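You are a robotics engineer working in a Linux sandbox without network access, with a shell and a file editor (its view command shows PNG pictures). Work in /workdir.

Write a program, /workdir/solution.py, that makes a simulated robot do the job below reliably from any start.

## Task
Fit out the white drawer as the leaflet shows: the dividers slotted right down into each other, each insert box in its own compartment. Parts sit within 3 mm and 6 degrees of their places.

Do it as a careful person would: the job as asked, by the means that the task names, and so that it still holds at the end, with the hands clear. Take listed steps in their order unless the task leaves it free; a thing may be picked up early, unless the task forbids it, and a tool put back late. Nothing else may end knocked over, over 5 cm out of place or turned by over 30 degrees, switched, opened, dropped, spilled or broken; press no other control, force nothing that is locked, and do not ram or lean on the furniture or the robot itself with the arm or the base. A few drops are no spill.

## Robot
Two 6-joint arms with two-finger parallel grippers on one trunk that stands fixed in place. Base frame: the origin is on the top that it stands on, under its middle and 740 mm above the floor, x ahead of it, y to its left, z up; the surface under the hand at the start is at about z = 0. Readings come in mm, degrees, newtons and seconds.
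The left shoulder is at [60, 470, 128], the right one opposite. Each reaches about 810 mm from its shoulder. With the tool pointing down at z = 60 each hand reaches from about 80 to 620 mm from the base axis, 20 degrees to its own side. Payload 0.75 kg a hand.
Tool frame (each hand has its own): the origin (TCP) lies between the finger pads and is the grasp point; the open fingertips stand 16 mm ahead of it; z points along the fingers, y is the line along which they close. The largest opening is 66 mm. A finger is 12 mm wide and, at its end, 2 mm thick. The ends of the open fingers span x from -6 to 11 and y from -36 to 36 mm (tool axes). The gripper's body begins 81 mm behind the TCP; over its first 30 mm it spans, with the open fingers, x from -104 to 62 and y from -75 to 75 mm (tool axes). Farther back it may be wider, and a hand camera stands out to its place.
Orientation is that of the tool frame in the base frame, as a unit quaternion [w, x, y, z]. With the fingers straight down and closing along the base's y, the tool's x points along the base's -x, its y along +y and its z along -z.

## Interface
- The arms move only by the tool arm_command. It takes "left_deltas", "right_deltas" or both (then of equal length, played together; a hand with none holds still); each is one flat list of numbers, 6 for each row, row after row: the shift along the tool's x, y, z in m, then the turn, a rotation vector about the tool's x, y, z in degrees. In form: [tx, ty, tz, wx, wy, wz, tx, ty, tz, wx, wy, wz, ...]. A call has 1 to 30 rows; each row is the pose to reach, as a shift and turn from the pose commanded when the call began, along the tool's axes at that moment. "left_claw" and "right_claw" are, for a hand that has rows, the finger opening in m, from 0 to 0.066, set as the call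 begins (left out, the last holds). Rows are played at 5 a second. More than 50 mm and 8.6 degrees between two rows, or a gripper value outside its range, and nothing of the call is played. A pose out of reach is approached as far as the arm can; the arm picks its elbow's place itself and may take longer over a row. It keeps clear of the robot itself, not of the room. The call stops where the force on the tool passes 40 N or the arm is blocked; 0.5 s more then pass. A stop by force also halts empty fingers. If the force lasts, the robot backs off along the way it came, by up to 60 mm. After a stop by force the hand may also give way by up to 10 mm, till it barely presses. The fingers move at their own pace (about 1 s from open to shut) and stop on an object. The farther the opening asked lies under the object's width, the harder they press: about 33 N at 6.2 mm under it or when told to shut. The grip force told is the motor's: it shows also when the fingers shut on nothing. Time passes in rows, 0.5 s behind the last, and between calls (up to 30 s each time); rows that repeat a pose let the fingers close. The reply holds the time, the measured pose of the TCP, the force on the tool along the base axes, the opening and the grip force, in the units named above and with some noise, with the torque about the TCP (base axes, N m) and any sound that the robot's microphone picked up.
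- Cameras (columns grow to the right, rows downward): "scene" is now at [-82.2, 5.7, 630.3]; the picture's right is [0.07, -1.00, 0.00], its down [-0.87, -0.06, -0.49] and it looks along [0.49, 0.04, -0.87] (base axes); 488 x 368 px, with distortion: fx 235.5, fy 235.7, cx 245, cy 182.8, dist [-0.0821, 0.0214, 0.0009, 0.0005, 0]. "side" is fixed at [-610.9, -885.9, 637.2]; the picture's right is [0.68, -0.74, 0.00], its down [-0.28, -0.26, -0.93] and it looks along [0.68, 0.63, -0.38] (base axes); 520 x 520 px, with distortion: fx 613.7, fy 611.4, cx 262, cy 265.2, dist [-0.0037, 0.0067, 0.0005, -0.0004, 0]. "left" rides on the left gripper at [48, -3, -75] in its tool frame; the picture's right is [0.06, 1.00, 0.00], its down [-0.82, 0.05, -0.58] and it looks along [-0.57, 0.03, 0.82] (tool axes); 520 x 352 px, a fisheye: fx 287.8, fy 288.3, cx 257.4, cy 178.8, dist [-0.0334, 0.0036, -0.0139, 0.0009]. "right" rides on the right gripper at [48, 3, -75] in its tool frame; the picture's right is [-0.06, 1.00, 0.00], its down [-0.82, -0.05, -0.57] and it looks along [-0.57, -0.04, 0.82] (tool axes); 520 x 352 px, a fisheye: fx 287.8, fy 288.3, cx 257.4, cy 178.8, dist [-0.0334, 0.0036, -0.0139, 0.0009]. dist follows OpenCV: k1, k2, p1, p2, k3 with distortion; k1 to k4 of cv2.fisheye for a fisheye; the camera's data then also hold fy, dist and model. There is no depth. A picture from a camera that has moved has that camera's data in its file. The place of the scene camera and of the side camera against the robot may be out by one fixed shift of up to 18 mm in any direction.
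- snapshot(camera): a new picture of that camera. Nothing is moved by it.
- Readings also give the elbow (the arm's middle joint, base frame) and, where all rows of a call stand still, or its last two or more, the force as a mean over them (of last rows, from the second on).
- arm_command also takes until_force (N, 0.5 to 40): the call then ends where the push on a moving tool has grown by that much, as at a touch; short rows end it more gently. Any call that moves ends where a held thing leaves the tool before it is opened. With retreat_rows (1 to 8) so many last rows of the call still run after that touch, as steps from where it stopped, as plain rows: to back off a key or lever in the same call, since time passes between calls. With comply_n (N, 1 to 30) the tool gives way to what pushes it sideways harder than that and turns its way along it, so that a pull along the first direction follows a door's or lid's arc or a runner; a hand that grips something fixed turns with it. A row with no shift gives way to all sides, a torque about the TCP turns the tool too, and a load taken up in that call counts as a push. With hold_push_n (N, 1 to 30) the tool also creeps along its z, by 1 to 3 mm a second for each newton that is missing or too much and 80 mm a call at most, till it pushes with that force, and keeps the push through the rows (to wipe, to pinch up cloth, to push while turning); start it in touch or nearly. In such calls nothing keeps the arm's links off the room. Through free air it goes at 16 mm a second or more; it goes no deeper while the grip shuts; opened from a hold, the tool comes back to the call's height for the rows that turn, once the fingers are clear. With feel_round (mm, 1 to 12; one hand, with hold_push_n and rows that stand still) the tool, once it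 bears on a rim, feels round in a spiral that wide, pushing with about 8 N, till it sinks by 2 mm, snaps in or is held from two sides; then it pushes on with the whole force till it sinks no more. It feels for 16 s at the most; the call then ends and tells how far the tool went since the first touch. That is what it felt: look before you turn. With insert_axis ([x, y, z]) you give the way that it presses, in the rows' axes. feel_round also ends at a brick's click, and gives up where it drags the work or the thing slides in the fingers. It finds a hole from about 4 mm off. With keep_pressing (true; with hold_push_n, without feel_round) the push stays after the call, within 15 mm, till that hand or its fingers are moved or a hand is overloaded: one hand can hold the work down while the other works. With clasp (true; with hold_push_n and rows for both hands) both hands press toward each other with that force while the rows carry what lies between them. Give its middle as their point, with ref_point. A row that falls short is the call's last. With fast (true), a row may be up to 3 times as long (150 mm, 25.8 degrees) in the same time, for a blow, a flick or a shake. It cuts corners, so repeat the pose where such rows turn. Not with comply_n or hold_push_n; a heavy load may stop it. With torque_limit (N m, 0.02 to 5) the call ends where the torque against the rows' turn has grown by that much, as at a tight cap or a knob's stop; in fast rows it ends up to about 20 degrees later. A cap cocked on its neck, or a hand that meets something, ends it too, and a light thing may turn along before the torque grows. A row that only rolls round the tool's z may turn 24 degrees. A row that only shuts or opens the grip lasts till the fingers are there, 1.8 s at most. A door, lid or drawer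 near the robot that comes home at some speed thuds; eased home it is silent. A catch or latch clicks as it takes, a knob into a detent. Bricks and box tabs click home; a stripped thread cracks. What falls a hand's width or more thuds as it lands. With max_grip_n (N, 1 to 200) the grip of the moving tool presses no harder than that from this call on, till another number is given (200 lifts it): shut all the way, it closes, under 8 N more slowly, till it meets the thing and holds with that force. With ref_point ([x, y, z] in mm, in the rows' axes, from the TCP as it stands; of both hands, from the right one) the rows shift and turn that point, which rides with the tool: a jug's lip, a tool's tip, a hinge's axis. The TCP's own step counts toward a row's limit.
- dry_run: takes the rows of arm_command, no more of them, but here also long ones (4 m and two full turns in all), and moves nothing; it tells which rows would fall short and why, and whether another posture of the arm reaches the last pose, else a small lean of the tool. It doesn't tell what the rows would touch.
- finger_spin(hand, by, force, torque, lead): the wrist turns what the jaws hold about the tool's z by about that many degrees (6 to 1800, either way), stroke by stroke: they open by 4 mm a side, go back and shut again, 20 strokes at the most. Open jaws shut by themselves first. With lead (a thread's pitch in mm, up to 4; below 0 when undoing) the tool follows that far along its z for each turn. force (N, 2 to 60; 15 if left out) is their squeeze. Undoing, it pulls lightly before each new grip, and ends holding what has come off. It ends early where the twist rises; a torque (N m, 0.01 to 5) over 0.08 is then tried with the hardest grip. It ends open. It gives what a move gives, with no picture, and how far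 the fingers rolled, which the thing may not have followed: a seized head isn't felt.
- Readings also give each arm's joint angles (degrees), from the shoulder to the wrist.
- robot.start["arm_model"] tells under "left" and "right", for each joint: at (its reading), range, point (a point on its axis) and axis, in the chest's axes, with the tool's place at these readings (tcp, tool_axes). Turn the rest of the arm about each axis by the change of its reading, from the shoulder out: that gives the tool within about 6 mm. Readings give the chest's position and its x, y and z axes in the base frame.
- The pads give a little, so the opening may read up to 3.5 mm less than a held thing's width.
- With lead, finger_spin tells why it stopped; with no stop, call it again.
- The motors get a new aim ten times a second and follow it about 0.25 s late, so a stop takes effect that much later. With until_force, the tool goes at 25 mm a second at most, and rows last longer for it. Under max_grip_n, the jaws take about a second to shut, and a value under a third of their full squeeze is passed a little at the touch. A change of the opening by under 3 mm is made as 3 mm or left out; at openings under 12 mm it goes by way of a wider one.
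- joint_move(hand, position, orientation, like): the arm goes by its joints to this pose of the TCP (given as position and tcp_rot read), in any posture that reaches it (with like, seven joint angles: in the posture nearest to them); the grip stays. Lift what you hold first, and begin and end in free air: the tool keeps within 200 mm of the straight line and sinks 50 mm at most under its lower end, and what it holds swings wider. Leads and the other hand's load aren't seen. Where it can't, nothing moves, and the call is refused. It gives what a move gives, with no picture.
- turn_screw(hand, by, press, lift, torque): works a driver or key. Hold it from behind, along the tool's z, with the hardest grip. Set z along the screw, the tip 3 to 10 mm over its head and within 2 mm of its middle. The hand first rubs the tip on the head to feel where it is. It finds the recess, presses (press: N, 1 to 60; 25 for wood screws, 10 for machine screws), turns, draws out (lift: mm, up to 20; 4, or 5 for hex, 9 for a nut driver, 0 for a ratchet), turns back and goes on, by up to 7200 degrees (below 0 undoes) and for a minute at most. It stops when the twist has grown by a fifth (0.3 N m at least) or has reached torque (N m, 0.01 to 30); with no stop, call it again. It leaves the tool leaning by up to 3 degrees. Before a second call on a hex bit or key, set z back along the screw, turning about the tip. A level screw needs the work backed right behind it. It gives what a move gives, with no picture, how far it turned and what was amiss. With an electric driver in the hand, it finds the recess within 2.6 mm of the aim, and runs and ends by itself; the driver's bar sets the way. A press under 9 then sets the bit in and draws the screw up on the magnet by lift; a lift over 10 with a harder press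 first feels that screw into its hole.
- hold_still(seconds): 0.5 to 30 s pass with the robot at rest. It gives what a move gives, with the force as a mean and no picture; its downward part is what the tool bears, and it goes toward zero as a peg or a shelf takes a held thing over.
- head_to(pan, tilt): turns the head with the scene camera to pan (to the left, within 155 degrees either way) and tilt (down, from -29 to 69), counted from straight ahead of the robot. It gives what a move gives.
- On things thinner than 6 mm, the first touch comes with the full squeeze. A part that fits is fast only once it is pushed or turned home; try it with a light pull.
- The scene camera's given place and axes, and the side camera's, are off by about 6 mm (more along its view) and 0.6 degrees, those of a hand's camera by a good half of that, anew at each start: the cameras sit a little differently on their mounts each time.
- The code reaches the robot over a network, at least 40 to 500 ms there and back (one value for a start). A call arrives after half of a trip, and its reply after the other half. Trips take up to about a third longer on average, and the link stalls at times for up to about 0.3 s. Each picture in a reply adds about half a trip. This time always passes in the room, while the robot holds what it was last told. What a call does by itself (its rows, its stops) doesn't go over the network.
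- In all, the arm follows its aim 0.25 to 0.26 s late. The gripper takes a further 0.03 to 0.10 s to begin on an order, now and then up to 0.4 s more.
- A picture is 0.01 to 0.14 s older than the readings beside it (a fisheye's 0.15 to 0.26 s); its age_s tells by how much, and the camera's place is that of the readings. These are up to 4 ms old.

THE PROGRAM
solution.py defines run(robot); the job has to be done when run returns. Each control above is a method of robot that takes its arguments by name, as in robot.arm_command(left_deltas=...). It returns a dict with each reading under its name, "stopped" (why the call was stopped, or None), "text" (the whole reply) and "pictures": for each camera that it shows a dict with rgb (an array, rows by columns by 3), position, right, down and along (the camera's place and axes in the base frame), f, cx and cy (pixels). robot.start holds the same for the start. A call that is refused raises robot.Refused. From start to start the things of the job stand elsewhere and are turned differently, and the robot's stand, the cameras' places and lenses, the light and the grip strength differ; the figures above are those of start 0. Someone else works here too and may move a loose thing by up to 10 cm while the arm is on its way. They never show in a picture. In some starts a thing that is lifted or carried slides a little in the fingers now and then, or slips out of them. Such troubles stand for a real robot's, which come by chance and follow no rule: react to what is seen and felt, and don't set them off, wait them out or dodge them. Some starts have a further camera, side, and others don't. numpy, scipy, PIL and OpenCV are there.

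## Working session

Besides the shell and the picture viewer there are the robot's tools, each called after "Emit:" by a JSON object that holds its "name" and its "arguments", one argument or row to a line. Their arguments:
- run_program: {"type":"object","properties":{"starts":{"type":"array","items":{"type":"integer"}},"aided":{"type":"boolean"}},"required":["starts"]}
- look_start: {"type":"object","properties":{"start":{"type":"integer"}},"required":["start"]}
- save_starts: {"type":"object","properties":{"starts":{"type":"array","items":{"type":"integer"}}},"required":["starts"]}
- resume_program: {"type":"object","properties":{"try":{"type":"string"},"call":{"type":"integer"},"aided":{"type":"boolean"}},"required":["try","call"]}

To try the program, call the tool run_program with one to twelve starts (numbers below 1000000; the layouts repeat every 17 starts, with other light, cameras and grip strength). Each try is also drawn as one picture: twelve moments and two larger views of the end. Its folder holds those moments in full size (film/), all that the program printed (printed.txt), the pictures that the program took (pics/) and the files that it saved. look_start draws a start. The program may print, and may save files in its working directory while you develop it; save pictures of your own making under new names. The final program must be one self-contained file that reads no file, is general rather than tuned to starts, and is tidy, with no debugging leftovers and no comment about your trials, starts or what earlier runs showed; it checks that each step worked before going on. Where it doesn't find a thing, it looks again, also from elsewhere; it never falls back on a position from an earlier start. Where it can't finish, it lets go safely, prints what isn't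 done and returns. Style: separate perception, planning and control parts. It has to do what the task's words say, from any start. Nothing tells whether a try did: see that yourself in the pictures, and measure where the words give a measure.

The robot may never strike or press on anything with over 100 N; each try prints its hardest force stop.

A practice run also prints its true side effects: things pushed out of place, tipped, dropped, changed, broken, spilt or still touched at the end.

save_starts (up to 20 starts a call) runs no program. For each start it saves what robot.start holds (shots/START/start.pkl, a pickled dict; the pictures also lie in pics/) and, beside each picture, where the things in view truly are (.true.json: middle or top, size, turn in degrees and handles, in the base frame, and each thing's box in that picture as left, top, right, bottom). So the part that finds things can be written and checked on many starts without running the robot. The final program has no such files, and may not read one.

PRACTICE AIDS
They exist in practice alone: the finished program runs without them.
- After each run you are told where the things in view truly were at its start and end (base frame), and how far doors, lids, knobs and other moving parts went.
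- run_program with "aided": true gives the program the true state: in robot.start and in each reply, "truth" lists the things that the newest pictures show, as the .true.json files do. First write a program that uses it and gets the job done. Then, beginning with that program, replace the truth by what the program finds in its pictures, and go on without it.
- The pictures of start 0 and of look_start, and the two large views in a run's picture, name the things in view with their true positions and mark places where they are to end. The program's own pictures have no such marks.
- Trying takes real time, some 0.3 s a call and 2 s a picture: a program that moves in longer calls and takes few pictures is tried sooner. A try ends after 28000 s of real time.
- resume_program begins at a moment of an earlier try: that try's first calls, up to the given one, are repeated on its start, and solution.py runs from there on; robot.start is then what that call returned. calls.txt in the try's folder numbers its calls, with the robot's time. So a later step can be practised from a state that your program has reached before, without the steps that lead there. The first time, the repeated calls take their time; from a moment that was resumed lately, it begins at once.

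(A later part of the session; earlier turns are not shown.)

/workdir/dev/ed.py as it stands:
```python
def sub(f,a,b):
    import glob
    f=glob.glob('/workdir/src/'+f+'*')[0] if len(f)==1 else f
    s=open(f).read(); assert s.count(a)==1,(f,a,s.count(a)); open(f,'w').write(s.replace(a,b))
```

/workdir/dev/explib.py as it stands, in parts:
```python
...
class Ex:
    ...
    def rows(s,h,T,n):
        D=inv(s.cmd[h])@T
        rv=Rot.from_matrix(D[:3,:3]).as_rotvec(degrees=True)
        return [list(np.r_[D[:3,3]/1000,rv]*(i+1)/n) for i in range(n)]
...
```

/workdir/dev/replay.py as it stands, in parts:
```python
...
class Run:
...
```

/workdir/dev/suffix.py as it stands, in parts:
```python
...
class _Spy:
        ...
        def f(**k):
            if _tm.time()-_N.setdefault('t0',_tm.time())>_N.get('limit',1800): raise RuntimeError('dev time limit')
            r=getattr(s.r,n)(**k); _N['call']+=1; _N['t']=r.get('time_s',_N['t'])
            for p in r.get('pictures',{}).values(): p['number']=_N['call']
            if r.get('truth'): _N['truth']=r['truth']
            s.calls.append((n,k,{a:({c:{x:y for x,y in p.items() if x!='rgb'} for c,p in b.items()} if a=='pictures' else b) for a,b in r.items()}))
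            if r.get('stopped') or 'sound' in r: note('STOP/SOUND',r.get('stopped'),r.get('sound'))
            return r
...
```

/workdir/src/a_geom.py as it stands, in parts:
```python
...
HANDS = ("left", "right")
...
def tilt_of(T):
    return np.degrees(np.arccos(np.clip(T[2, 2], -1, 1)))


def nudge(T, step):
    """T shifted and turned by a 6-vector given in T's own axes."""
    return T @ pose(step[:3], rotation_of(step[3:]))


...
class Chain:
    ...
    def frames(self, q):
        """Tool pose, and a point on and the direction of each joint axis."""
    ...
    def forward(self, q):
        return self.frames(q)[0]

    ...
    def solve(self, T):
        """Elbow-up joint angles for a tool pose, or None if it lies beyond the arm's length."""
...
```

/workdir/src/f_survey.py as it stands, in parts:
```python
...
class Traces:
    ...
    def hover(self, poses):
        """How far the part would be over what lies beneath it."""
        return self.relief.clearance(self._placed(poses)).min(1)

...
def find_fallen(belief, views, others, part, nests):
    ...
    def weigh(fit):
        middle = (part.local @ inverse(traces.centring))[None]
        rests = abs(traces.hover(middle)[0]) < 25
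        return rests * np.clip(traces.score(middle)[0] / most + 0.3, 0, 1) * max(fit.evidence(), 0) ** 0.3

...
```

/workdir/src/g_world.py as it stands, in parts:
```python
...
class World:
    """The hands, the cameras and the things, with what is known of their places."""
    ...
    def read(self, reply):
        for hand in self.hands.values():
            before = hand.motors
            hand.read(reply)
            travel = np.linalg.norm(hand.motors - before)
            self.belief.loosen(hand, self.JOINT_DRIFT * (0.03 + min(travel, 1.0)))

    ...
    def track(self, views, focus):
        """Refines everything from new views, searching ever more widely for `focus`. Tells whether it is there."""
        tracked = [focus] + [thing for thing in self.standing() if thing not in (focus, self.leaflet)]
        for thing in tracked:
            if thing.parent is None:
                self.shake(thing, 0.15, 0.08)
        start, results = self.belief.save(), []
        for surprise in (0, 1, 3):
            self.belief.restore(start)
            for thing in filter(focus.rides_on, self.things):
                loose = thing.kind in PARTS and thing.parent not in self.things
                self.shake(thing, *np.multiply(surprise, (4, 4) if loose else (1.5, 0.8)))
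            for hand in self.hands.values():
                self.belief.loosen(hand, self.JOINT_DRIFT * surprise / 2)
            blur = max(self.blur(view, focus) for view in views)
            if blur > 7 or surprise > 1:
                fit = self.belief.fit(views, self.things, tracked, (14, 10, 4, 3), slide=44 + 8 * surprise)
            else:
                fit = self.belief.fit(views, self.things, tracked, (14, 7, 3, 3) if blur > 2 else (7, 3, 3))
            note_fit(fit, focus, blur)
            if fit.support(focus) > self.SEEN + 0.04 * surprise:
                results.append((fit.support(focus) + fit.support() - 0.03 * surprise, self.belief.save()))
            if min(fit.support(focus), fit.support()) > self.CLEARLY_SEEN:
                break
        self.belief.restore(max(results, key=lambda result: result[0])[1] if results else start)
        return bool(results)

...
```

View /workdir/view/m.png

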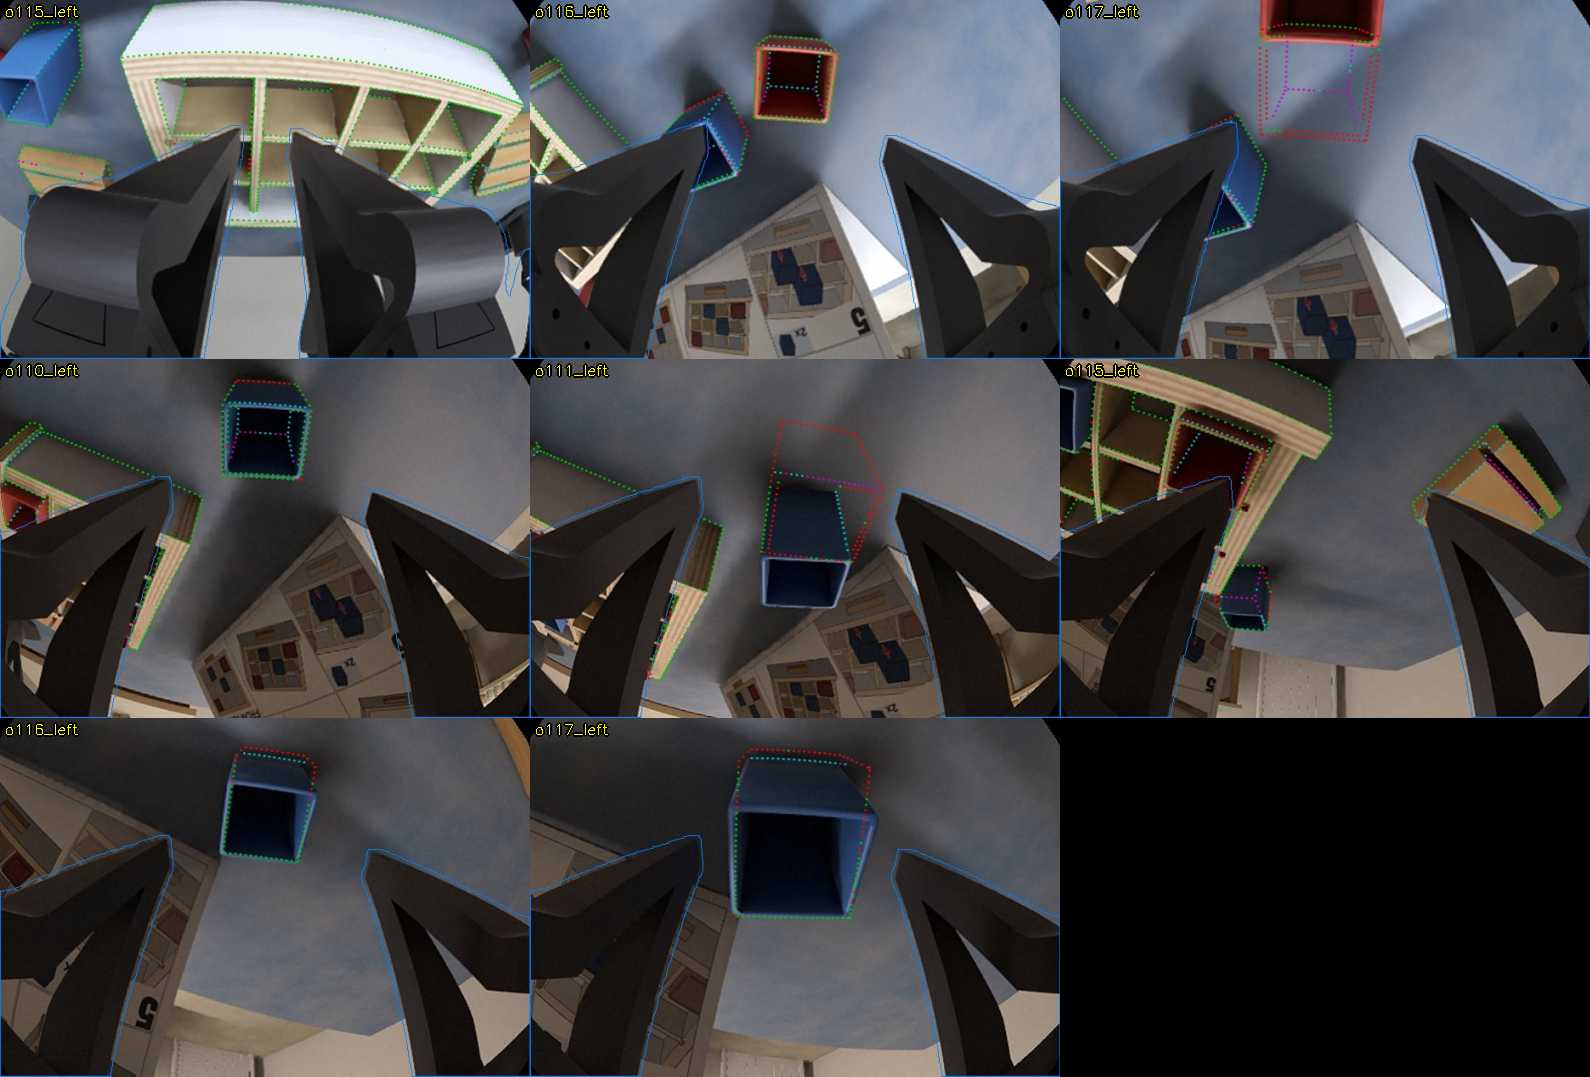

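```bash
cd /workdir && python - <<'E'
exec(open('dev/ed.py').read())
sub('f','''        rests = abs(traces.hover(middle)[0]) < 25
        return rests * np.clip''','''        likely = (abs(traces.hover(middle)[0]) < 25) * (1.25 if tilt_of(part.local) < 10 else 1.0)
        return likely * np.clip''')
sub('g','- 0.03 * surprise','- 0.05 * surprise')
E
python dev/sum.py runs/018_start{123,117,139,143,36} | sed 's/<H[^>]*>/H/g' | cut -c1-250
```

```text
## runs/018_start123
[24 60s] long L s27 l0:aa..| 47/51 47/50 w 48/50 w 47/50 w 46/50...| 38 14/16 0 => 0.3 -0.4 -0.6 -0.1 -0.6 0.2
[83 159s] long L s27 l0:aa.| 38/40 18 0 => -0.7 -1.3 -0.3 -1.0 -0.2 0.2
[117 213s] short R s0 l0:aa...| 36 22 w 22 w 22 w 22..| 37 22 w 22 w 20/23 w 21.| 36 22 w 22 w 15 0 => 0.6 0.3 -0.3 0.1 -0.1 -0.0
[208 377s] short L s52 l15:aaaa H H..| 34/40 21/24 21/25 w 21/23 w 21/24 w 20/25..| 35/41 19/23 w 16/24 w 16/24 w 16/24.| 36 20/22 w 18/23 w 17/24 w 16/24....| 36 17 -1 => -0.6 0.8 -0.3 0.7 0.2 0.1
[324 577s] short L s52 l20:aa H H..| H 36 17 0 => 0.5 -0.9 0.0 0.0 0.0 0.1
[362 650s] red L s0 l0: <N117 .00/.28 .26/.45 .26/.45> {367 TROUBLE the red insert box is not seen where it should be} {374 ! found red [363.5 395.9  31.1] 135.21 2.12}
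[380 704s] red L s0 l0:aa.| 38 14 1 => -1.7 -0.8 0.1 -0.3 -0.3 -0.2
[414 757s] red R s0 l10:aaaa.| 38 15 2 => 0.5 -0.7 -0.1 0.3 -0.4 -0.0
[453 816s] blue L s0 l0: H Ha Ha Ha Ha H H. H| H 40 19 1 => 0.1 -0.6 0.2 -0.3 -0.0 0.5
[492 884s] blue R s0 l10: H Ha Ha Ha H H. H| 43 38 19 H 0 => -0.6 -0.5 -0.1 -0.0 -0.3 -0.4 END 971s real 1185.04
## runs/018_start117
[24 59s] long L s27 l0:aa...| 40 18 -4/1 => 0.2 -0.1 0.0 0.0 -0.0 0.1
[60 113s] long L s27 l5:aa....| 39 15 -3/0 => -0.5 -0.4 -0.5 -0.1 -0.0 -0.0
[99 168s] short R s0 l0:aa.| 36 19 0 => 0.2 -0.2 -0.1 -1.2 0.1 -0.0
[135 227s] short R s0 l0:aa.| 36 18 0 => 0.5 0.2 -0.3 -0.3 0.0 -0.0
[171 288s] short R s0 l5:aa.....| 37 18 -1 => 1.0 0.3 -0.5 -0.0 0.1 -0.1
[214 360s] red R s0 l0:aa.| 40 20 0 => -0.5 0.6 -0.9 -0.3 1.4 1.0
[248 405s] red L s0 l0:aa.| 40 19 3 => 1.5 -0.2 0.1 -0.3 0.3 -0.0
[283 459s] blue R s0 l0: H Ha Ha H. H| 40 18 0 => 0.1 -0.0 -1.2 -0.9 -0.1 -0.2
[319 520s] blue L s0 l20: H Ha Ha.. H| H 38 18 H 3/5 4 => -0.1 -0.2 -0.2 1.1 0.2 0.8 END 593s real 737.63
## runs/018_start139
[24 57s] long L s27 l0:aa.......| 40 19 -2/0 => 0.2 -0.5 -0.8 0.1 0.3 0.1
[68 115s] long L s27 l0:aaaa......| 38 19 H 0 => 0.8 -0.6 -0.8 -0.3 0.2 0.1
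[114 180s] short R s0 l0:aa...| 38 19 0 => 0.2 0.2 -0.0 0.4 0.1 -0.1
[152 240s] short R s0 l5:aaa......| 36 18 0 => 0.1 0.3 -0.1 0.3 0.2 -0.0
[197 306s] short L s52 l20:aaa H H...| 36 19 0 => -0.7 0.3 0.1 -0.0 -0.1 -0.2
[238 376s] red L s0 l0:aa..| 40 18 2 => -0.5 0.2 0.1 0.2 -0.2 1.4
[277 432s] red R s0 l0:aa.| 38 17 2 => 2.3 0.4 -0.6 0.6 -0.7 1.0
[312 480s] blue L s0 l0: Ha Ha Ha H H. H| H 42 21 H 3 => 0.2 0.2 -0.9 0.2 -0.3 -0.7
[351 542s] blue R s0 l0:a Ha Ha Ha H.| H 39 16 0 => 0.5 0.1 -0.8 -1.0 0.1 -0.3 END 612s real 752.96
## runs/018_start143
 {21 ! found blue [419.7  97.   30.8] 86.41 1.57}
[27 72s] long L s27 l0:aa.| 39 18 -1 H => -0.3 -0.6 -0.2 -0.3 -0.1 0.2
[61 122s] long L s27 l0:aa...| 39/42 20 0 => 0.5 -0.2 -0.2 -0.8 -0.0 0.0
[97 171s] short R s0 l0:aaa...| 34/39 22 w 15 0 => -0.8 0.8 -0.4 -0.2 0.1 0.1
[140 236s] short R s0 l0:aa..| 30/40 16 0 => 0.1 -0.1 -0.3 -1.0 -0.2 -0.3
[179 295s] short R s0 l10:aa...| 34 22 w 15 -1 => -0.0 0.4 -0.4 -0.5 -0.2 0.3
[220 364s] red R s0 l0:aa.| 44 43 38 16 5 5 => -0.2 -1.0 -1.3 1.7 -0.2 0.2
[263 416s] red L s0 l0:aa..| 40 18 5 6 => -0.7 -1.8 -0.0 0.4 -0.1 0.3
[303 472s] blue R s0 l0: H Ha Ha Ha Ha Ha H H.. H| 40 17 H 1/3 => 1.4 -0.3 -0.5 -0.3 -0.0 0.1
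[345 536s] blue L s0 l0: H Ha Ha H H H. H| H 40 19 12 11 H. H| H 39 18 11 11 H => 1.8 -1.2 -0.5 -0.4 0.2 0.4 END 626s real 795.07
## runs/018_start36
[24 58s] long L s27 l0:aa.| 39 16/18 -1 => 0.1 0.4 -0.8 0.4 0.4 0.5
[58 109s] long L s27 l0: Haa.| 40 18 -1 => -0.3 -1.1 -0.3 -0.9 0.0 0.1
[93 164s] short R s0 l0:aa.| 37 20/23 w 16 -1 => -0.3 0.1 -0.5 -0.8 -0.2 0.1
[133 228s] short R s0 l10:aa.| 39 17 -1 => -0.1 0.3 -0.6 -0.5 -0.1 0.0
[171 289s] short L s52 l20:aa H.| 36 18 0 => 1.0 0.9 -0.0 1.4 0.1 0.2
[208 351s] red L s0 l0:aa.| 38 15 1/3 => 1.7 -0.2 -0.1 0.1 -0.1 -0.7
[244 407s] red R s0 l0:aa..| 40 19 3 => 0.9 0.3 -1.0 0.2 1.2 0.7
[280 454s] blue L s0 l0: H Ha Ha {289 STOP/SOUND stopped in row 7 (left hand): the held thing left the tool; the commanded pose is now the measured one None} {289 TROUBLE stopped in row 7 (left hand): the held thing left the tool; the commanded pose 
[303 511s] blue R s0 l0: H Ha Ha H H...... H| 42 21 H 1 => -0.6 -0.2 -0.1 -0.4 -0.5 -0.4
[346 574s] blue L HANDOVER H Ha Ha H
[360 605s] blue R s0 l20:aa.| 38 17 2 => -0.7 -0.6 0.0 0.3 -0.1 0.8 END 676s real 803.69
```

```bash
cd /workdir && awk '/^\[(13[0-9]|1[4-9][0-9]|2[0-9][0-9]|3[0-2][0-9]) /' runs/018_start123/log.txt | grep -v "LOOK\|inch\|approach" | cut -c1-200
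```

```text
[130 242s]   at [77.1 77.4] [-2.  -0.2 77.3 -0.5 -0.1  0.4] F [-2.9 -6.3 -1.9] grip [ 0.5  0.2 -0.   0.4  0.2 -0.1]
[131 242s]   lookout [ 0.6  0.3  1.5  0.5  1.3 -1.7]
[135 249s]   at [78.3 78.7] [-2.9 -0.5 78.5 -0.9  0.1  0.3] F [-1.1 -3.5 -0.5] grip [-0.2  0.2  1.3 -0.1 -0.1 -0.2]
[140 257s]   at [57.9 60.2] [ 1.9  3.2 59.1 11.5 -0.5 -0.2] F [-1.4 -2.5 -1.8] grip [-0.3  0.3  1.4 -0.3 -0.  -0.3]
[140 257s]   lined up [-0.1  0.4  0.4 -0.5 -0.5 -0.2] 0.68
[144 266s]   at [36. 36.] [-0.4 -0.3 36.  -0.  -0.   0.2] F [-2.8 -6.9 -1.4] grip [-0.1  0.3  1.2 -0.4 -0.  -0.2]
[147 270s]   at [22.  22.6] [ 0.8  1.6 22.3  0.1 -0.2 -0.1] F [-0.2  0.3  3.9] grip [-0.2  0.3  1.1 -0.6  0.1 -0.1]
[147 270s]   wiggle 1
[150 276s]   at [22.  22.4] [ 0.8  2.4 22.2  0.6 -0.2  0.1] F [-2.9 -5.8  3.2] grip [-0.3  0.4  1.2 -0.8  0.  -0.1]
[150 276s]   wiggle 2
[153 282s]   at [21.9 22.1] [ 0.7  2.9 22.   0.5 -0.   0. ] F [-3.1 -6.1  4.5] grip [-0.4  0.5  1.1 -1.  -0.1 -0.1]
[153 282s]   wiggle 3
[156 288s]   at [21.8 22.2] [ 0.9  3.2 22.   1.1 -0.1 -0.1] F [-3.1 -5.4  5.2] grip [-0.5  0.5  1.2 -1.1 -0.5 -0.1]
[159 292s]   at [62.6 63.1] [ 0.3  0.5 62.8 -0.1  0.2  0.1] F [-2.7 -6.6 -1.8] grip [-0.3  0.6  1.4 -1.1 -0.7 -0.1]
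[162 297s]   at [58.4 59.6] [ 3.4  3.8 59.  12.  -0.  -0.2] F [3.1 5.9 0.2] grip [-0.5  0.5  1.6 -1.1 -0.6 -0.1]
[165 300s]   at [57.5 59.6] [ 2.   4.4 58.5 12.2  0.3  0. ] F [1.9 3.2 0.2] grip [-0.5  0.5  1.4 -1.1 -0.6 -0.1]
[165 300s]   lined up [ 0.   1.4 -0.4  0.2  0.3 -0. ] 1.57
[169 308s]   at [36.9 37.4] [-0.6 -0.9 37.1 -0.2 -0.2  0.1] F [-3.  -6.8 -1.4] grip [-0.5  0.6  1.3 -1.2 -0.4 -0.1]
[172 312s]   at [21.6 22.5] [ 0.7  1.9 22.   0.1 -0.3  0.2] F [0.7 1.4 6.4] grip [-0.5  0.6  1.2 -1.3 -0.5 -0. ]
[172 312s]   wiggle 1
[175 318s]   at [21.8 22. ] [ 0.1  2.  21.9  0.5 -0.1  0. ] F [-3.  -5.5  2.7] grip [-0.5  0.7  1.2 -1.4 -0.6 -0.1]
[175 318s]   wiggle 2
[178 325s]   at [20.2 22.7] [ 0.9  1.1 21.5  0.5 -0.9  0.1] F [-4.1 -7.1  4.3] grip [-0.5  0.7  1.1 -1.5 -0.3 -0.1]
[178 325s]   wiggle 3
[181 331s]   at [20.9 22.4] [ 0.8  1.9 21.6  0.9 -0.5  0.2] F [-3.6 -7.2  6.5] grip [-0.7  0.7  1.2 -1.6 -0.3 -0.1]
[184 335s]   at [63.1 63.9] [-0.  -0.8 63.5 -0.1  0.3  0.1] F [-3.  -6.4 -1.5] grip [-0.4  0.8  1.2 -1.6 -0.5 -0.1]
[187 339s]   at [58.1 60.4] [ 2.9  3.4 59.2 12.  -0.4 -0.2] F [2.8 5.8 0.1] grip [-0.5  0.7  1.4 -1.6 -0.3 -0. ]
[187 339s]   lined up [ 0.9  0.6  0.5 -0.  -0.4 -0.1] 1.49
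[191 348s]   at [36.4 36.5] [-0.6 -2.1 36.4 -0.  -0.   0.1] F [-3.2 -6.6 -0.7] grip [-0.6  0.8  1.3 -1.6 -0.2 -0. ]
[194 352s]   at [21.5 22.2] [ 0.5  1.5 21.8  0.2 -0.2 -0.3] F [0.1 0.7 7.3] grip [-0.8  0.8  1.2 -1.7 -0.  -0.1]
[194 352s]   wiggle 1
[197 358s]   at [21.5 22.2] [-0.4  2.6 21.8  0.9 -0.2 -0.1] F [-2.8 -5.3  3.2] grip [-1.   0.8  1.1 -1.7  0.1 -0.1]
[197 358s]   wiggle 2
[200 365s]   at [14.9 15. ] [ 0.4  0.1 15.  -0.3  0.  -0. ] F [-3.7 -7.  -0.5] grip [-0.8  0.8  1.1 -1.7 -0.1 -0.2]
[203 369s]   at [-0.5 -0.4] [ 0.2  0.1 -0.4  0.3  0.1  0. ] F [-0.8 -1.7  3.6] grip [-1.3  0.8  0.9 -1.7 -0.2 -0.2]
[208 377s]   RELEASED [-0.4 -0.2] [ 0.6  0.3 -0.3  0.1 -0.1 -0. ]
[208 377s] === FIT short left grip [52. -0. 23.] 15.00 seat [0. 0.] -90.00
[220 400s]   width 5.10
[223 405s] HARDLY 70 short sup 0.70 all 0.91 blur 3.7; sup 0.68 all 0.90 blur 9.8; sup 0.72 all 0.92 blur 27.5; l[ 0.1  0.1  0.  -0.   0.1  0. ] f [ 0.1 -0.5 -0.3 -0.3  0.2  0.6]
[223 405s]   at [ 86.2 102.4] [-33.9 245.1  94.3   3.5   5.3 -62.6] F [ 3.  -7.8  0.7] grip [-1.1  0.1  0.4  0.5  0.1  0.5]
[225 410s] HARDLY 71 short sup 0.79 all 0.96 blur 1.0; sup 0.86 all 0.97 blur 9.1; l[-1.7 -2.5 -1.3 -0.4 -0.5 -0.1] f [ 0.6  0.5  0.8  0.  -0.4 -0.3]
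[225 410s]   at [81.1 81.8] [-1.8  1.1 81.5 -0.3 -0.2  0.1] F [ 1.8 -3.6 -0.2] grip [-1.2  0.2  1.6  0.4 -0.3  0.2]
[226 410s]   lookout [ 0.7  0.5  1.1  0.5  1.4 -1.5]
[230 418s]   at [80.8 82.1] [-2.   0.7 81.5 -0.6 -0.5  0.1] F [ 1.8 -3.8 -0.1] grip [-0.9  0.1  1.8  0.7 -0.6  0.1]
[234 424s]   at [56.6 59.3] [-2.4  2.3 58.  12.1  0.6  0.5] F [0.  0.1 0.1] grip [-1.   0.1  2.   0.8 -0.4  0. ]
[234 424s]   lined up [-0.4 -0.8 -0.5  0.1  0.6  0.4] 1.25
[238 433s]   at [34.  39.7] [-0.7 -0.1 36.9 -0.3  2.1  0.3] F [-0.7  3.2 -0.7] grip [-1.   0.1  1.8  1.   2.1 -0.1]
[241 436s]   at [21.1 24.1] [-1.1  1.7 22.6  0.3  1.1  0.3] F [-2.1  1.8 10.8] grip [-1.1 -0.   1.7  1.1  3.   0.1]
[244 439s]   at [20.7 24.9] [-1.   2.  22.8  0.3  1.6 -0.1] F [-1.6  1.5  9.2] grip [-1.1 -0.1  1.8  1.3  3.8 -0. ]
[244 439s]   wiggle 1
[247 446s]   at [21.3 23.4] [-1.   2.9 22.3  0.2  0.8 -0.2] F [-2.7  4.2  5.8] grip [-1.2 -0.2  1.7  1.5  4.3  0.1]
[247 446s]   wiggle 2
[250 452s]   at [20.8 23.7] [-0.9  3.3 22.2  0.7  1.1 -0.1] F [-2.1  1.9  6.1] grip [-1.3 -0.2  1.6  1.6  5.   0. ]
[250 452s]   wiggle 3
[253 458s]   at [19.9 25.2] [-0.7  3.6 22.5  0.8  2.   0.2] F [-3.8  6.  10.9] grip [-1.5 -0.3  1.6  1.7  6.4  0.1]
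[256 462s]   at [62.6 63.4] [ 0.9  1.9 63.   0.2 -0.3  0.1] F [-0.4  0.3 -2.2] grip [-1.1 -0.2  2.   1.7  6.3  0.2]
[260 468s]   at [58.4 60. ] [-1.7  3.6 59.2 12.   0.1 -0. ] F [ 0.2 -0.7 -0.4] grip [-1.  -0.1  2.2  1.6  6.4  0.1]
[260 468s]   lined up [ 0.3  0.8  0.4  0.   0.1 -0. ] 1.01
[264 476s]   at [34.9 40.9] [-1.  -0.9 37.9 -0.2  2.2 -0.2] F [-1.7  3.7 -0.3] grip [-1.  -0.2  1.9  1.7  8.6  0. ]
[267 480s]   at [19.3 22.8] [-0.8  0.9 21.   0.6  1.3  0.2] F [-1.5  0.1  5. ] grip [-1.2 -0.2  1.7  1.7  9.4  0.1]
[267 480s]   wiggle 1
[270 486s]   at [16.1 24.3] [-0.7  0.2 20.2  0.3  3.   0.2] F [-3.3  6.1  4.2] grip [-1.2 -0.3  1.7  1.7 12.5  0.3]
[270 486s]   wiggle 2
[273 493s]   at [16.1 24.3] [-0.9  0.4 20.2  0.5  3.   0.1] F [-2.1  4.5  6.6] grip [-0.9 -0.3  1.9  1.8 15.5  0.3]
[273 493s]   wiggle 3
[276 499s]   at [16.2 24.1] [-0.7  0.4 20.2  0.4  2.9  0.1] F [-5.  10.2 10.7] grip [-0.8 -0.4  2.1  1.9 18.2  0.3]
[279 503s]   at [62.  62.6] [ 0.2  0.6 62.3  0.5 -0.2 -0.2] F [-0.7  0.1 -2.4] grip [-0.5 -0.3  2.5  1.7 18.1  0.4]
[282 507s]   at [58.6 60.3] [-2.5  3.2 59.4 12.1  0.2  0.3] F [ 2.1 -3.5 -0.3] grip [-0.5 -0.2  2.8  1.5 18.2  0.3]
[282 507s]   lined up [-0.5  0.4  0.8  0.   0.2  0.2] 1.03
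[286 515s]   at [35.7 36.1] [-0.8 -1.1 35.9  0.2 -0.1 -0.5] F [-2.7  3.9 -0.6] grip [-0.4 -0.2  2.4  1.6 18.1  0.2]
[289 519s]   at [19.5 22.5] [-0.3  1.3 21.   0.3  1.1 -0.6] F [-1.7  1.9  8.6] grip [-1.  -0.2  2.2  1.7 19.1  0.2]
[289 519s]   wiggle 1
[292 525s]   at [18.1 23.1] [-0.6  0.7 20.6  0.4  1.9 -0.1] F [-4.   6.4  5.8] grip [-0.7 -0.3  2.1  1.7 21.   0.2]
[292 525s]   wiggle 2
[295 532s]   at [17.3 23.6] [-0.7  0.6 20.4  0.5  2.3 -0.2] F [-4.5  6.1  8. ] grip [-0.6 -0.3  2.1  1.7 23.3  0.4]
[295 532s]   wiggle 3
[298 538s]   at [16.  24.1] [-0.7  0.4 20.   0.7  3.   0.1] F [-4.9  9.   9.9] grip [-0.4 -0.3  2.4  1.8 26.   0.4]
[301 542s]   at [63.5 64. ] [ 0.2  0.6 63.8  0.3 -0.2 -0.6] F [-0.5  0.5 -2.1] grip [-0.2 -0.3  2.9  1.8 25.9  0.3]
[306 549s]   at [57.9 59.2] [-2.9  4.5 58.5 12.2 -0.   0. ] F [ 1.3 -1.9 -0.2] grip [-0.1 -0.3  3.1  1.7 26.   0.3]
[309 552s]   at [57.5 59.1] [-2.6  3.2 58.3 11.9 -0.1 -0.2] F [ 1.1 -1.4 -0.8] grip [-0.  -0.3  3.2  1.7 26.   0.2]
[309 552s]   lined up [-0.6  0.1 -0.4 -0.1 -0.2 -0.2] 0.97
[313 560s]   at [35.9 36.3] [-0.3 -2.8 36.1 -0.4 -0.1 -0. ] F [-1.8  3.5 -0.9] grip [ 0.1 -0.3  2.7  1.8 25.9  0.2]
[316 564s]   at [16.9 17.3] [-0.7 -0.7 17.1 -0.1  0.2  0.1] F [ 0.5 -0.5  1.2] grip [-0.1 -0.3  2.6  1.9 26.   0.2]
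[319 568s]   at [-0.6  0.3] [-0.2  0.7 -0.2  0.4  0.3 -0.1] F [ 0.1  1.1 13.1] grip [ 0.2 -0.4  2.3  1.8 26.5  0.2]
[324 577s]   RELEASED [-0.6  0. ] [-0.6  0.8 -0.3  0.7  0.2  0.1]
[324 577s] === FIT short left grip [52. -0. 23.] 20.00 seat [-54.   0.] 90.00
```

```bash
cd /workdir && cat > dev/k1.py <<'E'
exec(open('/workdir/dev/replay.py').read())
for d in sys.argv[1:]:
    R=Run(d); W=World(R.R['start'])
    for h in HANDS:
        hand=W.hands[h]; hand.read(R.R['start']); ch=hand.chain; T=ch.forward(hand.motors); rows=[]
        for n,k,r in R.R['calls']:
            if n!='arm_command' or h+'_deltas' not in k: continue
            if r['stopped']: break
            v=np.array(k[h+'_deltas'][-6:]); T=nudge(T,np.r_[v[:3]*1000,np.radians(v[3:])]); hand.read(r)
            aim=ch.solve(T); P,pts,ax=ch.frames(hand.motors)
            F=hand.force; M=np.array(r.get(h+'_mean torque',r[h+'_ft_torque']))
            tau=np.cross(ax,(P[:3,3]-pts)/1000)@F+ax@M
            rows.append(np.r_[np.degrees(hand.motors-aim),tau,np.linalg.norm((pts[2:4]-pts[1])[:,:2],axis=1)])
        A=np.array(rows); out=[]
        for j in range(6):
            Xm=np.c_[A[:,j],np.ones(len(A)),A[:,12:]] if j in(1,2) else np.c_[A[:,j],np.ones(len(A))]
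            c=np.linalg.lstsq(Xm,A[:,6+j],rcond=None)[0]; out.append('%.2f(%.2f/%.2f)'%(c[0],np.std(A[:,6+j]-Xm@c),np.std(A[:,6+j])))
        print(d,h,len(A),*out)
E
python dev/k1.py runs/018_start{123,117,139,143,149}
```

```text
runs/018_start123 left 154 0.23(0.18/0.19) 1.13(1.22/1.44) 1.29(0.75/1.14) 0.05(0.11/0.11) 0.44(0.65/0.67) 0.05(0.03/0.04)
runs/018_start123 right 89 0.02(0.18/0.18) 0.75(1.04/1.15) 1.29(0.82/1.15) 0.06(0.07/0.08) 0.21(0.80/0.80) 0.04(0.04/0.05)
runs/018_start117 left 79 0.20(0.15/0.16) 0.84(0.83/0.96) 1.29(0.60/0.90) 0.05(0.08/0.08) 0.25(0.49/0.49) 0.03(0.03/0.03)
runs/018_start117 right 93 0.12(0.12/0.13) 0.75(0.61/0.74) 1.26(0.50/0.87) 0.04(0.07/0.07) 0.26(0.47/0.48) 0.04(0.03/0.04)
runs/018_start139 left 107 0.06(0.13/0.14) 0.35(0.48/0.60) 0.07(0.72/0.80) 0.00(0.08/0.08) 0.06(0.46/0.47) 0.01(0.03/0.03)
runs/018_start139 right 87 0.13(0.12/0.13) 0.51(0.54/0.63) 0.83(0.54/0.75) 0.05(0.06/0.07) 0.12(0.48/0.48) 0.03(0.03/0.03)
runs/018_start143 left 87 0.22(0.17/0.18) 1.93(1.46/1.95) 1.47(0.72/1.17) 0.04(0.12/0.12) 0.53(0.47/0.54) 0.04(0.05/0.05)
runs/018_start143 right 102 0.24(0.17/0.18) 1.02(1.31/1.47) 1.50(0.68/1.13) 0.03(0.09/0.09) 0.07(0.54/0.54) 0.04(0.03/0.04)
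runs/018_start149 left 88 0.06(0.16/0.16) 0.87(0.98/1.11) 1.38(0.57/0.97) 0.08(0.07/0.08) 0.31(0.49/0.51) 0.04(0.03/0.04)
runs/018_start149 right 102 0.21(0.11/0.12) 0.70(0.58/0.71) 1.06(0.41/0.69) 0.05(0.07/0.07) 0.16(0.39/0.39) 0.05(0.03/0.04)
```

```bash
cd /workdir && cat > dev/k2.py <<'E'
exec(open('/workdir/dev/replay.py').read())
import re
K=np.array([43,265,227,10,37,10.4]); D=[]
for d in sys.argv[1:]:
    try: R=Run(d); L=open(d+'/log.txt').read()
    except Exception: continue
    W=World(R.R['start'])
    wig={int(c)+1:int(s) for c,s in re.findall(r'\[(\d+) \d+s\]   wiggle (\d)',L)}
    for h in HANDS:
        hand=W.hands[h]; hand.read(R.R['start']); ch=hand.chain; T=ch.forward(hand.motors); prev=None
        for i,(n,k,r) in enumerate(R.R['calls'],1):
            if n!='arm_command' or h+'_deltas' not in k: continue
            if r['stopped']: break
            v=np.array(k[h+'_deltas'][-6:]); T=nudge(T,np.r_[v[:3]*1000,np.radians(v[3:])]); hand.read(r)
            aim=ch.solve(T); P,pts,ax=ch.frames(hand.motors); lev=np.cross(ax,(P[:3,3]-pts)/1000)[:,2]
            lag=np.degrees(hand.motors-aim)
            if wig.get(i,0)>1 and wig.get(i+3,4)>wig[i] and abs(P[2,3]-prev[1])<1:
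                print(d[5:],h[0],i,'dlag',lag-prev[0],'pred/N',np.degrees(lev/K),'dF',hand.force-prev[2])
            prev=lag,P[2,3],hand.force
E
python dev/k2.py runs/01[12378]_* | head -40
```

```text
011_start0 r 107 dlag [ 0.05 -0.4   0.26 -0.2  -0.23 -0.03] pred/N [ 0.   -0.1  -0.07  0.06 -0.01  0.  ] dF [-0.81 -2.66  2.99]
011_start0 r 110 dlag [ 0.04 -0.11 -0.18  0.16  0.34 -0.06] pred/N [ 0.   -0.1  -0.07  0.06 -0.01  0.  ] dF [-0.75 -1.18  1.7 ]
011_start5 l 77 dlag [-0.39 -0.23 -0.04 -0.   -0.25  0.29] pred/N [ 0.   -0.11 -0.07  0.02 -0.02 -0.  ] dF [ 1.37 -2.21 -0.16]
011_start5 l 80 dlag [-0.05 -0.23 -0.02 -0.22 -0.02  0.11] pred/N [ 0.   -0.11 -0.08  0.04 -0.03 -0.  ] dF [0.39 1.33 1.76]
011_start9 l 225 dlag [-0.06 -0.24 -0.26 -0.05  0.33 -0.08] pred/N [ 0.   -0.1  -0.06  0.17  0.08 -0.  ] dF [-1.04  0.55  3.35]
011_start9 l 228 dlag [-0.07 -0.22  0.06  0.07 -0.14 -0.03] pred/N [ 0.   -0.1  -0.06  0.17  0.08  0.  ] dF [0.13 1.18 0.81]
011_start9 l 253 dlag [-0.03 -0.12 -0.24 -0.02  0.36  0.06] pred/N [ 0.   -0.1  -0.06  0.17  0.08 -0.  ] dF [-1.94  0.7   4.26]
013_start15 r 149 dlag [ 0.05 -0.35  0.19  0.02 -0.2  -0.01] pred/N [ 0.   -0.1  -0.07  0.01 -0.02  0.  ] dF [-1.15 -0.92  3.04]
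013_start15 r 152 dlag [ 0.01  0.04 -0.54  0.    0.69  0.03] pred/N [ 0.   -0.1  -0.07 -0.   -0.02 -0.  ] dF [0.33 0.03 2.04]
013_start22 l 80 dlag [ 0.06  0.1  -0.42 -0.06  0.47 -0.08] pred/N [ 0.   -0.1  -0.07 -0.04 -0.   -0.  ] dF [-1.14  2.11  2.74]
013_start22 l 83 dlag [-0.06 -0.22 -0.01  0.    0.09  0.14] pred/N [ 0.   -0.1  -0.07 -0.05  0.   -0.  ] dF [-0.45  1.    1.55]
013_start22 l 108 dlag [ 0.16  0.15 -0.63 -0.07  0.88  0.12] pred/N [ 0.   -0.1  -0.07 -0.07  0.01  0.  ] dF [-1.89  3.31  2.51]
013_start22 l 111 dlag [-0.12 -0.33  0.2  -0.01 -0.23 -0.25] pred/N [ 0.   -0.1  -0.07 -0.07  0.01  0.  ] dF [ 1.33 -0.37  1.63]
013_start22 l 135 dlag [-0.02 -0.04 -0.27 -0.2   0.28  0.13] pred/N [ 0.   -0.1  -0.07 -0.08  0.02  0.  ] dF [ 0.61 -0.2   2.65]
013_start22 l 138 dlag [-0.1  -0.25  0.1   0.38 -0.09 -0.28] pred/N [ 0.   -0.1  -0.07 -0.08  0.02  0.  ] dF [-0.58 -0.42  0.11]
013_start22 l 162 dlag [-0.05 -0.27  0.16  0.24 -0.07 -0.12] pred/N [ 0.   -0.1  -0.07 -0.09  0.03  0.  ] dF [-0.7  -0.83  0.24]
013_start22 l 165 dlag [ 0.03 -0.44  0.38 -0.2  -0.35 -0.01] pred/N [ 0.   -0.1  -0.07 -0.09  0.03  0.  ] dF [ 0.7  -1.18  1.88]
013_start22 l 210 dlag [ 0.02  0.03 -0.35 -0.07  0.51  0.16] pred/N [ 0.   -0.11 -0.07 -0.1   0.04  0.  ] dF [-1.05  1.03  1.77]
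013_start22 l 213 dlag [ 0.04 -0.44  0.39  0.13 -0.56 -0.13] pred/N [ 0.   -0.11 -0.07 -0.11  0.04  0.  ] dF [-0.42 -0.78  0.38]
013_start22 l 237 dlag [ 0.08 -0.06 -0.21  0.02  0.37  0.04] pred/N [ 0.   -0.11 -0.06 -0.12  0.05  0.  ] dF [-0.41 -0.24  1.65]
013_start22 l 240 dlag [-0.05 -0.26  0.07  0.09 -0.13  0.03] pred/N [ 0.   -0.11 -0.06 -0.13  0.06 -0.  ] dF [-0.39 -0.18  1.68]
013_start22 l 270 dlag [ 0.03 -0.19 -0.04  0.18  0.12 -0.09] pred/N [ 0.   -0.11 -0.06 -0.14  0.07  0.  ] dF [-0.5  -0.07  0.96]
013_start22 l 273 dlag [-0.02 -0.47  0.48  0.   -0.4  -0.1 ] pred/N [ 0.   -0.11 -0.06 -0.14  0.07 -0.  ] dF [-0.91 -0.27  0.63]
013_start22 l 298 dlag [-0.04 -0.03 -0.32 -0.16  0.42 -0.09] pred/N [ 0.   -0.11 -0.06 -0.16  0.09 -0.  ] dF [-0.61  0.22  1.57]
013_start22 l 301 dlag [ 0.03 -0.15 -0.02 -0.02  0.14  0.21] pred/N [ 0.   -0.11 -0.06 -0.16  0.09  0.  ] dF [ 0.22 -0.88  0.97]
013_start22 l 346 dlag [ 0.04  0.18 -0.73 -0.13  0.37  0.03] pred/N [ 0.   -0.11 -0.06 -0.17  0.11 -0.  ] dF [-0.93  1.61  2.16]
013_start22 l 349 dlag [-0.03  0.2  -0.7  -0.03  0.62 -0.1 ] pred/N [ 0.   -0.11 -0.06 -0.18  0.11  0.  ] dF [-0.5   0.8   1.33]
013_start22 l 374 dlag [ 0.   -0.52  0.53  0.02 -0.34 -0.11] pred/N [ 0.   -0.11 -0.05 -0.19  0.13 -0.  ] dF [ 0.34 -0.52  1.32]
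013_start22 l 377 dlag [ 0.02 -0.03 -0.28 -0.08  0.1   0.07] pred/N [ 0.   -0.11 -0.05 -0.19  0.13  0.  ] dF [ 0.28 -0.13  1.2 ]
013_start22 l 407 dlag [-0.02 -0.5   0.45  0.01 -0.57  0.08] pred/N [ 0.   -0.11 -0.05 -0.2   0.13 -0.  ] dF [ 1.81 -4.14  0.65]
013_start22 l 410 dlag [ 0.03 -0.11 -0.13 -0.12  0.2  -0.03] pred/N [ 0.   -0.11 -0.05 -0.2   0.13 -0.  ] dF [-0.63  0.45  1.14]
013_start22 l 419 dlag [ 0.05 -0.06 -0.43 -0.02  0.02  0.1 ] pred/N [ 0.   -0.11 -0.05 -0.19  0.12 -0.  ] dF [-0.14  1.01  0.05]
013_start22 l 527 dlag [-0.17 -0.2  -0.31  0.26  0.54 -0.53] pred/N [ 0.   -0.13 -0.09  0.3  -0.1  -0.  ] dF [-1.94  5.18  4.09]
013_start22 l 580 dlag [ 0.04 -0.42  0.43  0.4  -0.56 -0.51] pred/N [ 0.   -0.13 -0.09  0.35 -0.11  0.  ] dF [ 0.16 -0.05  0.45]
013_start22 l 589 dlag [-0.15  0.14 -0.7  -0.21  0.76  0.56] pred/N [ 0.   -0.13 -0.09  0.38 -0.1   0.  ] dF [-0.67  2.11 -0.44]
013_start34 r 172 dlag [ 0.04 -0.17 -0.03  0.03 -0.13  0.29] pred/N [ 0.   -0.1  -0.07  0.06 -0.01  0.  ] dF [1.07 0.91 1.62]
013_start34 r 175 dlag [ 0.02 -0.16 -0.16 -0.08  0.37  0.07] pred/N [ 0.   -0.1  -0.07  0.05 -0.01 -0.  ] dF [-1.07 -1.69  2.96]
013_start35 r 206 dlag [ 0.02 -0.19 -0.16 -0.01  0.42  0.24] pred/N [ 0.   -0.08 -0.06  0.18  0.02 -0.  ] dF [-0.5  -1.89  3.22]
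013_start35 r 209 dlag [-0.12 -0.16  0.01  0.53  0.08 -0.42] pred/N [ 0.   -0.08 -0.06  0.22  0.03 -0.  ] dF [-2.2  -1.16  6.22]
013_start35 r 243 dlag [-0.02 -0.29  0.04  0.    0.05  0.15] pred/N [ 0.   -0.08 -0.05  0.36  0.08  0.  ] dF [0.66 0.22 0.7 ]Traceback (most recent call last):
  File "/workdir/dev/k2.py", line 18, in <module>
    print(d[5:],h[0],i,'dlag',lag-prev[0],'pred/N',np.degrees(lev/K),'dF',hand.force-prev[2])
    ~~~~~^^^^^^^^^^^^^^^^^^^^^^^^^^^^^^^^^^^^^^^^^^^^^^^^^^^^^^^^^^^^^^^^^^^^^^^^^^^^^^^^^^^^
BrokenPipeError: [Errno 32] Broken pipe
```

```bash
cd /workdir && python dev/sum.py runs/01[2378]_* 2>/dev/null | sed 's/<H[^>]*>//g; s/=>.*//' | grep " w " | cut -c1-200; python dev/sum.py runs/01[2378]_* | grep -c "short . s"; python dev/sum.py runs/01[2378]_* | grep -c "long . s"
```

```text
[94 169s] short R s0 l5:aa...| 36 22 w 17 -1 
[212 408s] short L s0 l20:aaa ....| 36 22 w 17 -1 
[145 806s] short R s0 l0:aa ....| 37 22 w 16 -1 
[91 173s] short R s0 l0:aa...| 37 22 w 17 0 
[122 216s] short L s52 l20:aa..| 38 21 w 16/21 w  11  0 
[11 18s] long L s27 l0:aa .| 49 49 w 42/44 21/23 0 
[85 158s] short R s0 l0:aa...| 37 22 w 19 -1 
[111 265s] short R s0 l0:aa .....| 38 22 w 22 w 22 w 22...| 39 20 0 
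[42 155s] long L s27 l0:aa.. | 41 20 5 4/7 w 4/7 w 3/8 w 2/9.. | 39 18 5 4/7 w 4/8 w 4/7 w 4/8. | 40 21 5 5 w 4/7 w 4/7 w 4/8. | 40 21 5 5/6 w 5/7 w 4/8 w 4/8 {170 TROUBLE the long divider does not go
[182 464s] long L s27 l8: 42/134. | 37/40 17 5/7 4/7 w 4/8 w 4/8 w 3/9.| 38/41 20 4/8 4/7 w 5/7 w 4/8 w 4/9..... | 39/42 17 5/7 5/7 w 5/7 w 5/7 w 4/9.. | 39/41 19 3/9 3/9 w 4/8 w 5/8 w 3/9 {306 TROUBL
[317 752s] long L s27 l20: 29/161..| 38/41 19 6 2/10 w 3/9 w 4/8 w 3/9..| 39 16 5/7 4/8 w 4/8 w 4/8 w 3/9 51/61.| 37/41 13/16 6 3/10 w 4/8 4/8 w 3/10 w 2/10 w 3/9 3/10 w 3/10 w 4/8 4/8 w 5 5/7 51/63..
[459 1049s] long L s26 l24: 27/170  ...|  39  20  4/6  5 w  5 w  2/8 w -2/10 ......| 40/42 22 5 5 w 4 w 1/7 w 4  4/8 w 5 4/8 w 4 3/8 w 3  3 w  2/6 . ...| 40 20 4/7 4/7 w 1/6 w 3/5 3/5 w 2/5 w END 1321
[135 333s] short R s0 l0:aa....| 38 22 w 22 w 22 w 22..| 37/39 19 -1 
[199 448s] short R s0 l0:aa...| 36/38 22 w 17 -1 
[163 350s] short R s52 l0:aa....| 36 18 3/10 3/11 w 4/10 w 3/11 w 3/11.| 37 18 3/11 3/11 w 4/9 5/7 6 w 5/7 w 5/8 w 5/8..| 35 18 6 6 w 6/8 w 6/8 w 6/9..| 38 17 6 7 w 7 w 7 w 6/9 {309 TROUBLE the short 
[379 809s] short R s0 l0:aa.| 37 18 6 6 w 6 w 6 w 5..| 37/39 18 6 5 w 6 w 5/7 w 6..| 37 17 5 5 w 5/7 w 5/7 w 5/7..| 30/45 {494 TROUBLE the short divider does not go in}
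[505 1027s] short R s0 l8:..| 33/40 16 6 6 w 6 w 5 w 6..| 37 18 5 5 w 6 w 6 w 6.| 37 17 6 5 w 6 w 6 w 6.| 37 17 6 6 w 6 w 6 w 6 {627 TROUBLE the short divider does not go in}
[639 1257s] short R s0 l7:.| 38 18 6 5 w 6 w 6 w 6.| 37 17 END 1331s real 1800.18
[161 356s] short R s0 l0:aa....| 38 22 w 22 w 22 w 22.| 37 22 w 22 w 21 w 21..| 34/50.| 34/41 18 -1 
[126 288s] short R s0 l0:aa........| 36 21 w 20/22 w 20/22 w 18/23.| 36 19 0 
[202 516s] short R s0 l3:    ... ... .. |  44  44 w  44 w  44 w  44 . . |  44  44 w  44 w  44 w  44 ... |  44  44 w  44 w  44 w  44 . |  44  44 w  44 w  44 w  44  {314 TROUBLE the short divider does n
[325 795s] short R s1 l5:   ... |  44  44 w  44 w  44 w  44 .. .. |  44  44 w  44 w  44 w  44 . |  44  44 w  44 w  44 w  44 ... . |  44  44 w  44 w  44 w  44  {434 TROUBLE the short divider does not g
[445 1075s] short R s1 l9:   . ... |  45  45 w  45 w  45 w  45 . |  45  45 w  45 w  45 w  44 . ... .. |  38/40  22 w  21 w  22 w  21 . |  38  22 w  22 w  22 w  21/23  {556 TROUBLE the short divider do
[567 1361s] short R s3 l15:     ... .. |  38/40  22 w  22 w  22 w  22 .. |  44  45 w  44 w  40 END 1491s real 1802.97
[108 175s] short R s0 l0:  aa  ... |  33/40  21 w  21 w  21 w  21 . |  36  18  -1  
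[94 194s] short R s0 l0:  aa ..| 36/38  20/22 w  21 w  21 w  20.| 37  21 w  21 w  21 w  21.| 37  20  -1  
[166 305s] short L s1 l0:  47/92    ... .. |  38  35/38 w  37 w  37 w  36 . |  37  35/37 w  36 w  36 w  34/37 .. |  37  34  33/35 w  34 w  34 w  33/35 . |  36  33/36 w  33/36 w  33 w  32  32 w  32 w  
[295 552s] short L s0 l18:     ... ... |  35  32/34  33 w  32 w  31 w  31 .. <N109 .53/.59 .55/.59 .57/.59> {339 TROUBLE the short divider is not seen where it should be} 
[350 654s] short L s0 l21:     ... ... |  38  34  31  30 w  31 w  31 w  30 . |  36  30  29 w  28 w  27/29 w  26/29 ... . |  37  34  32/34  31/34 w  32 w  31 w  30 . |  37  31  30/32 w  31 w  30 w  30 
[491 911s] short R s52 l10:  a a a a a     . ... |  37  21/23 w  15/18  1  
[541 995s] short R s0 l15: aa    ... ... |  37/39  18  13/15  14 w  14 w  13 w  12 .. |  38  18  11  12 w  11 w  10 w  8 . . |  38  20  14  14 w  13 w  12 w  12 . ... |  37  20  12  11 w  11 w  11 w  
[705 1297s] short L s52 l25:  a a a a a     ... |  36  26/44 w  30/39  30/36  29/37 w END 1374s real 1801.70
[24 60s] long L s27 l0:aa..| 47/51 47/50 w 48/50 w 47/50 w 46/50...| 38 14/16 0 
[117 213s] short R s0 l0:aa...| 36 22 w 22 w 22 w 22..| 37 22 w 22 w 20/23 w 21.| 36 22 w 22 w 15 0 
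[208 377s] short L s52 l15:aaaa  ..| 34/40 21/24 21/25 w 21/23 w 21/24 w 20/25..| 35/41 19/23 w 16/24 w 16/24 w 16/24.| 36 20/22 w 18/23 w 17/24 w 16/24....| 36 17 -1 
[97 171s] short R s0 l0:aaa...| 34/39 22 w 15 0 
[179 295s] short R s0 l10:aa...| 34 22 w 15 -1 
[93 164s] short R s0 l0:aa.| 37 20/23 w 16 -1 
117
83
```

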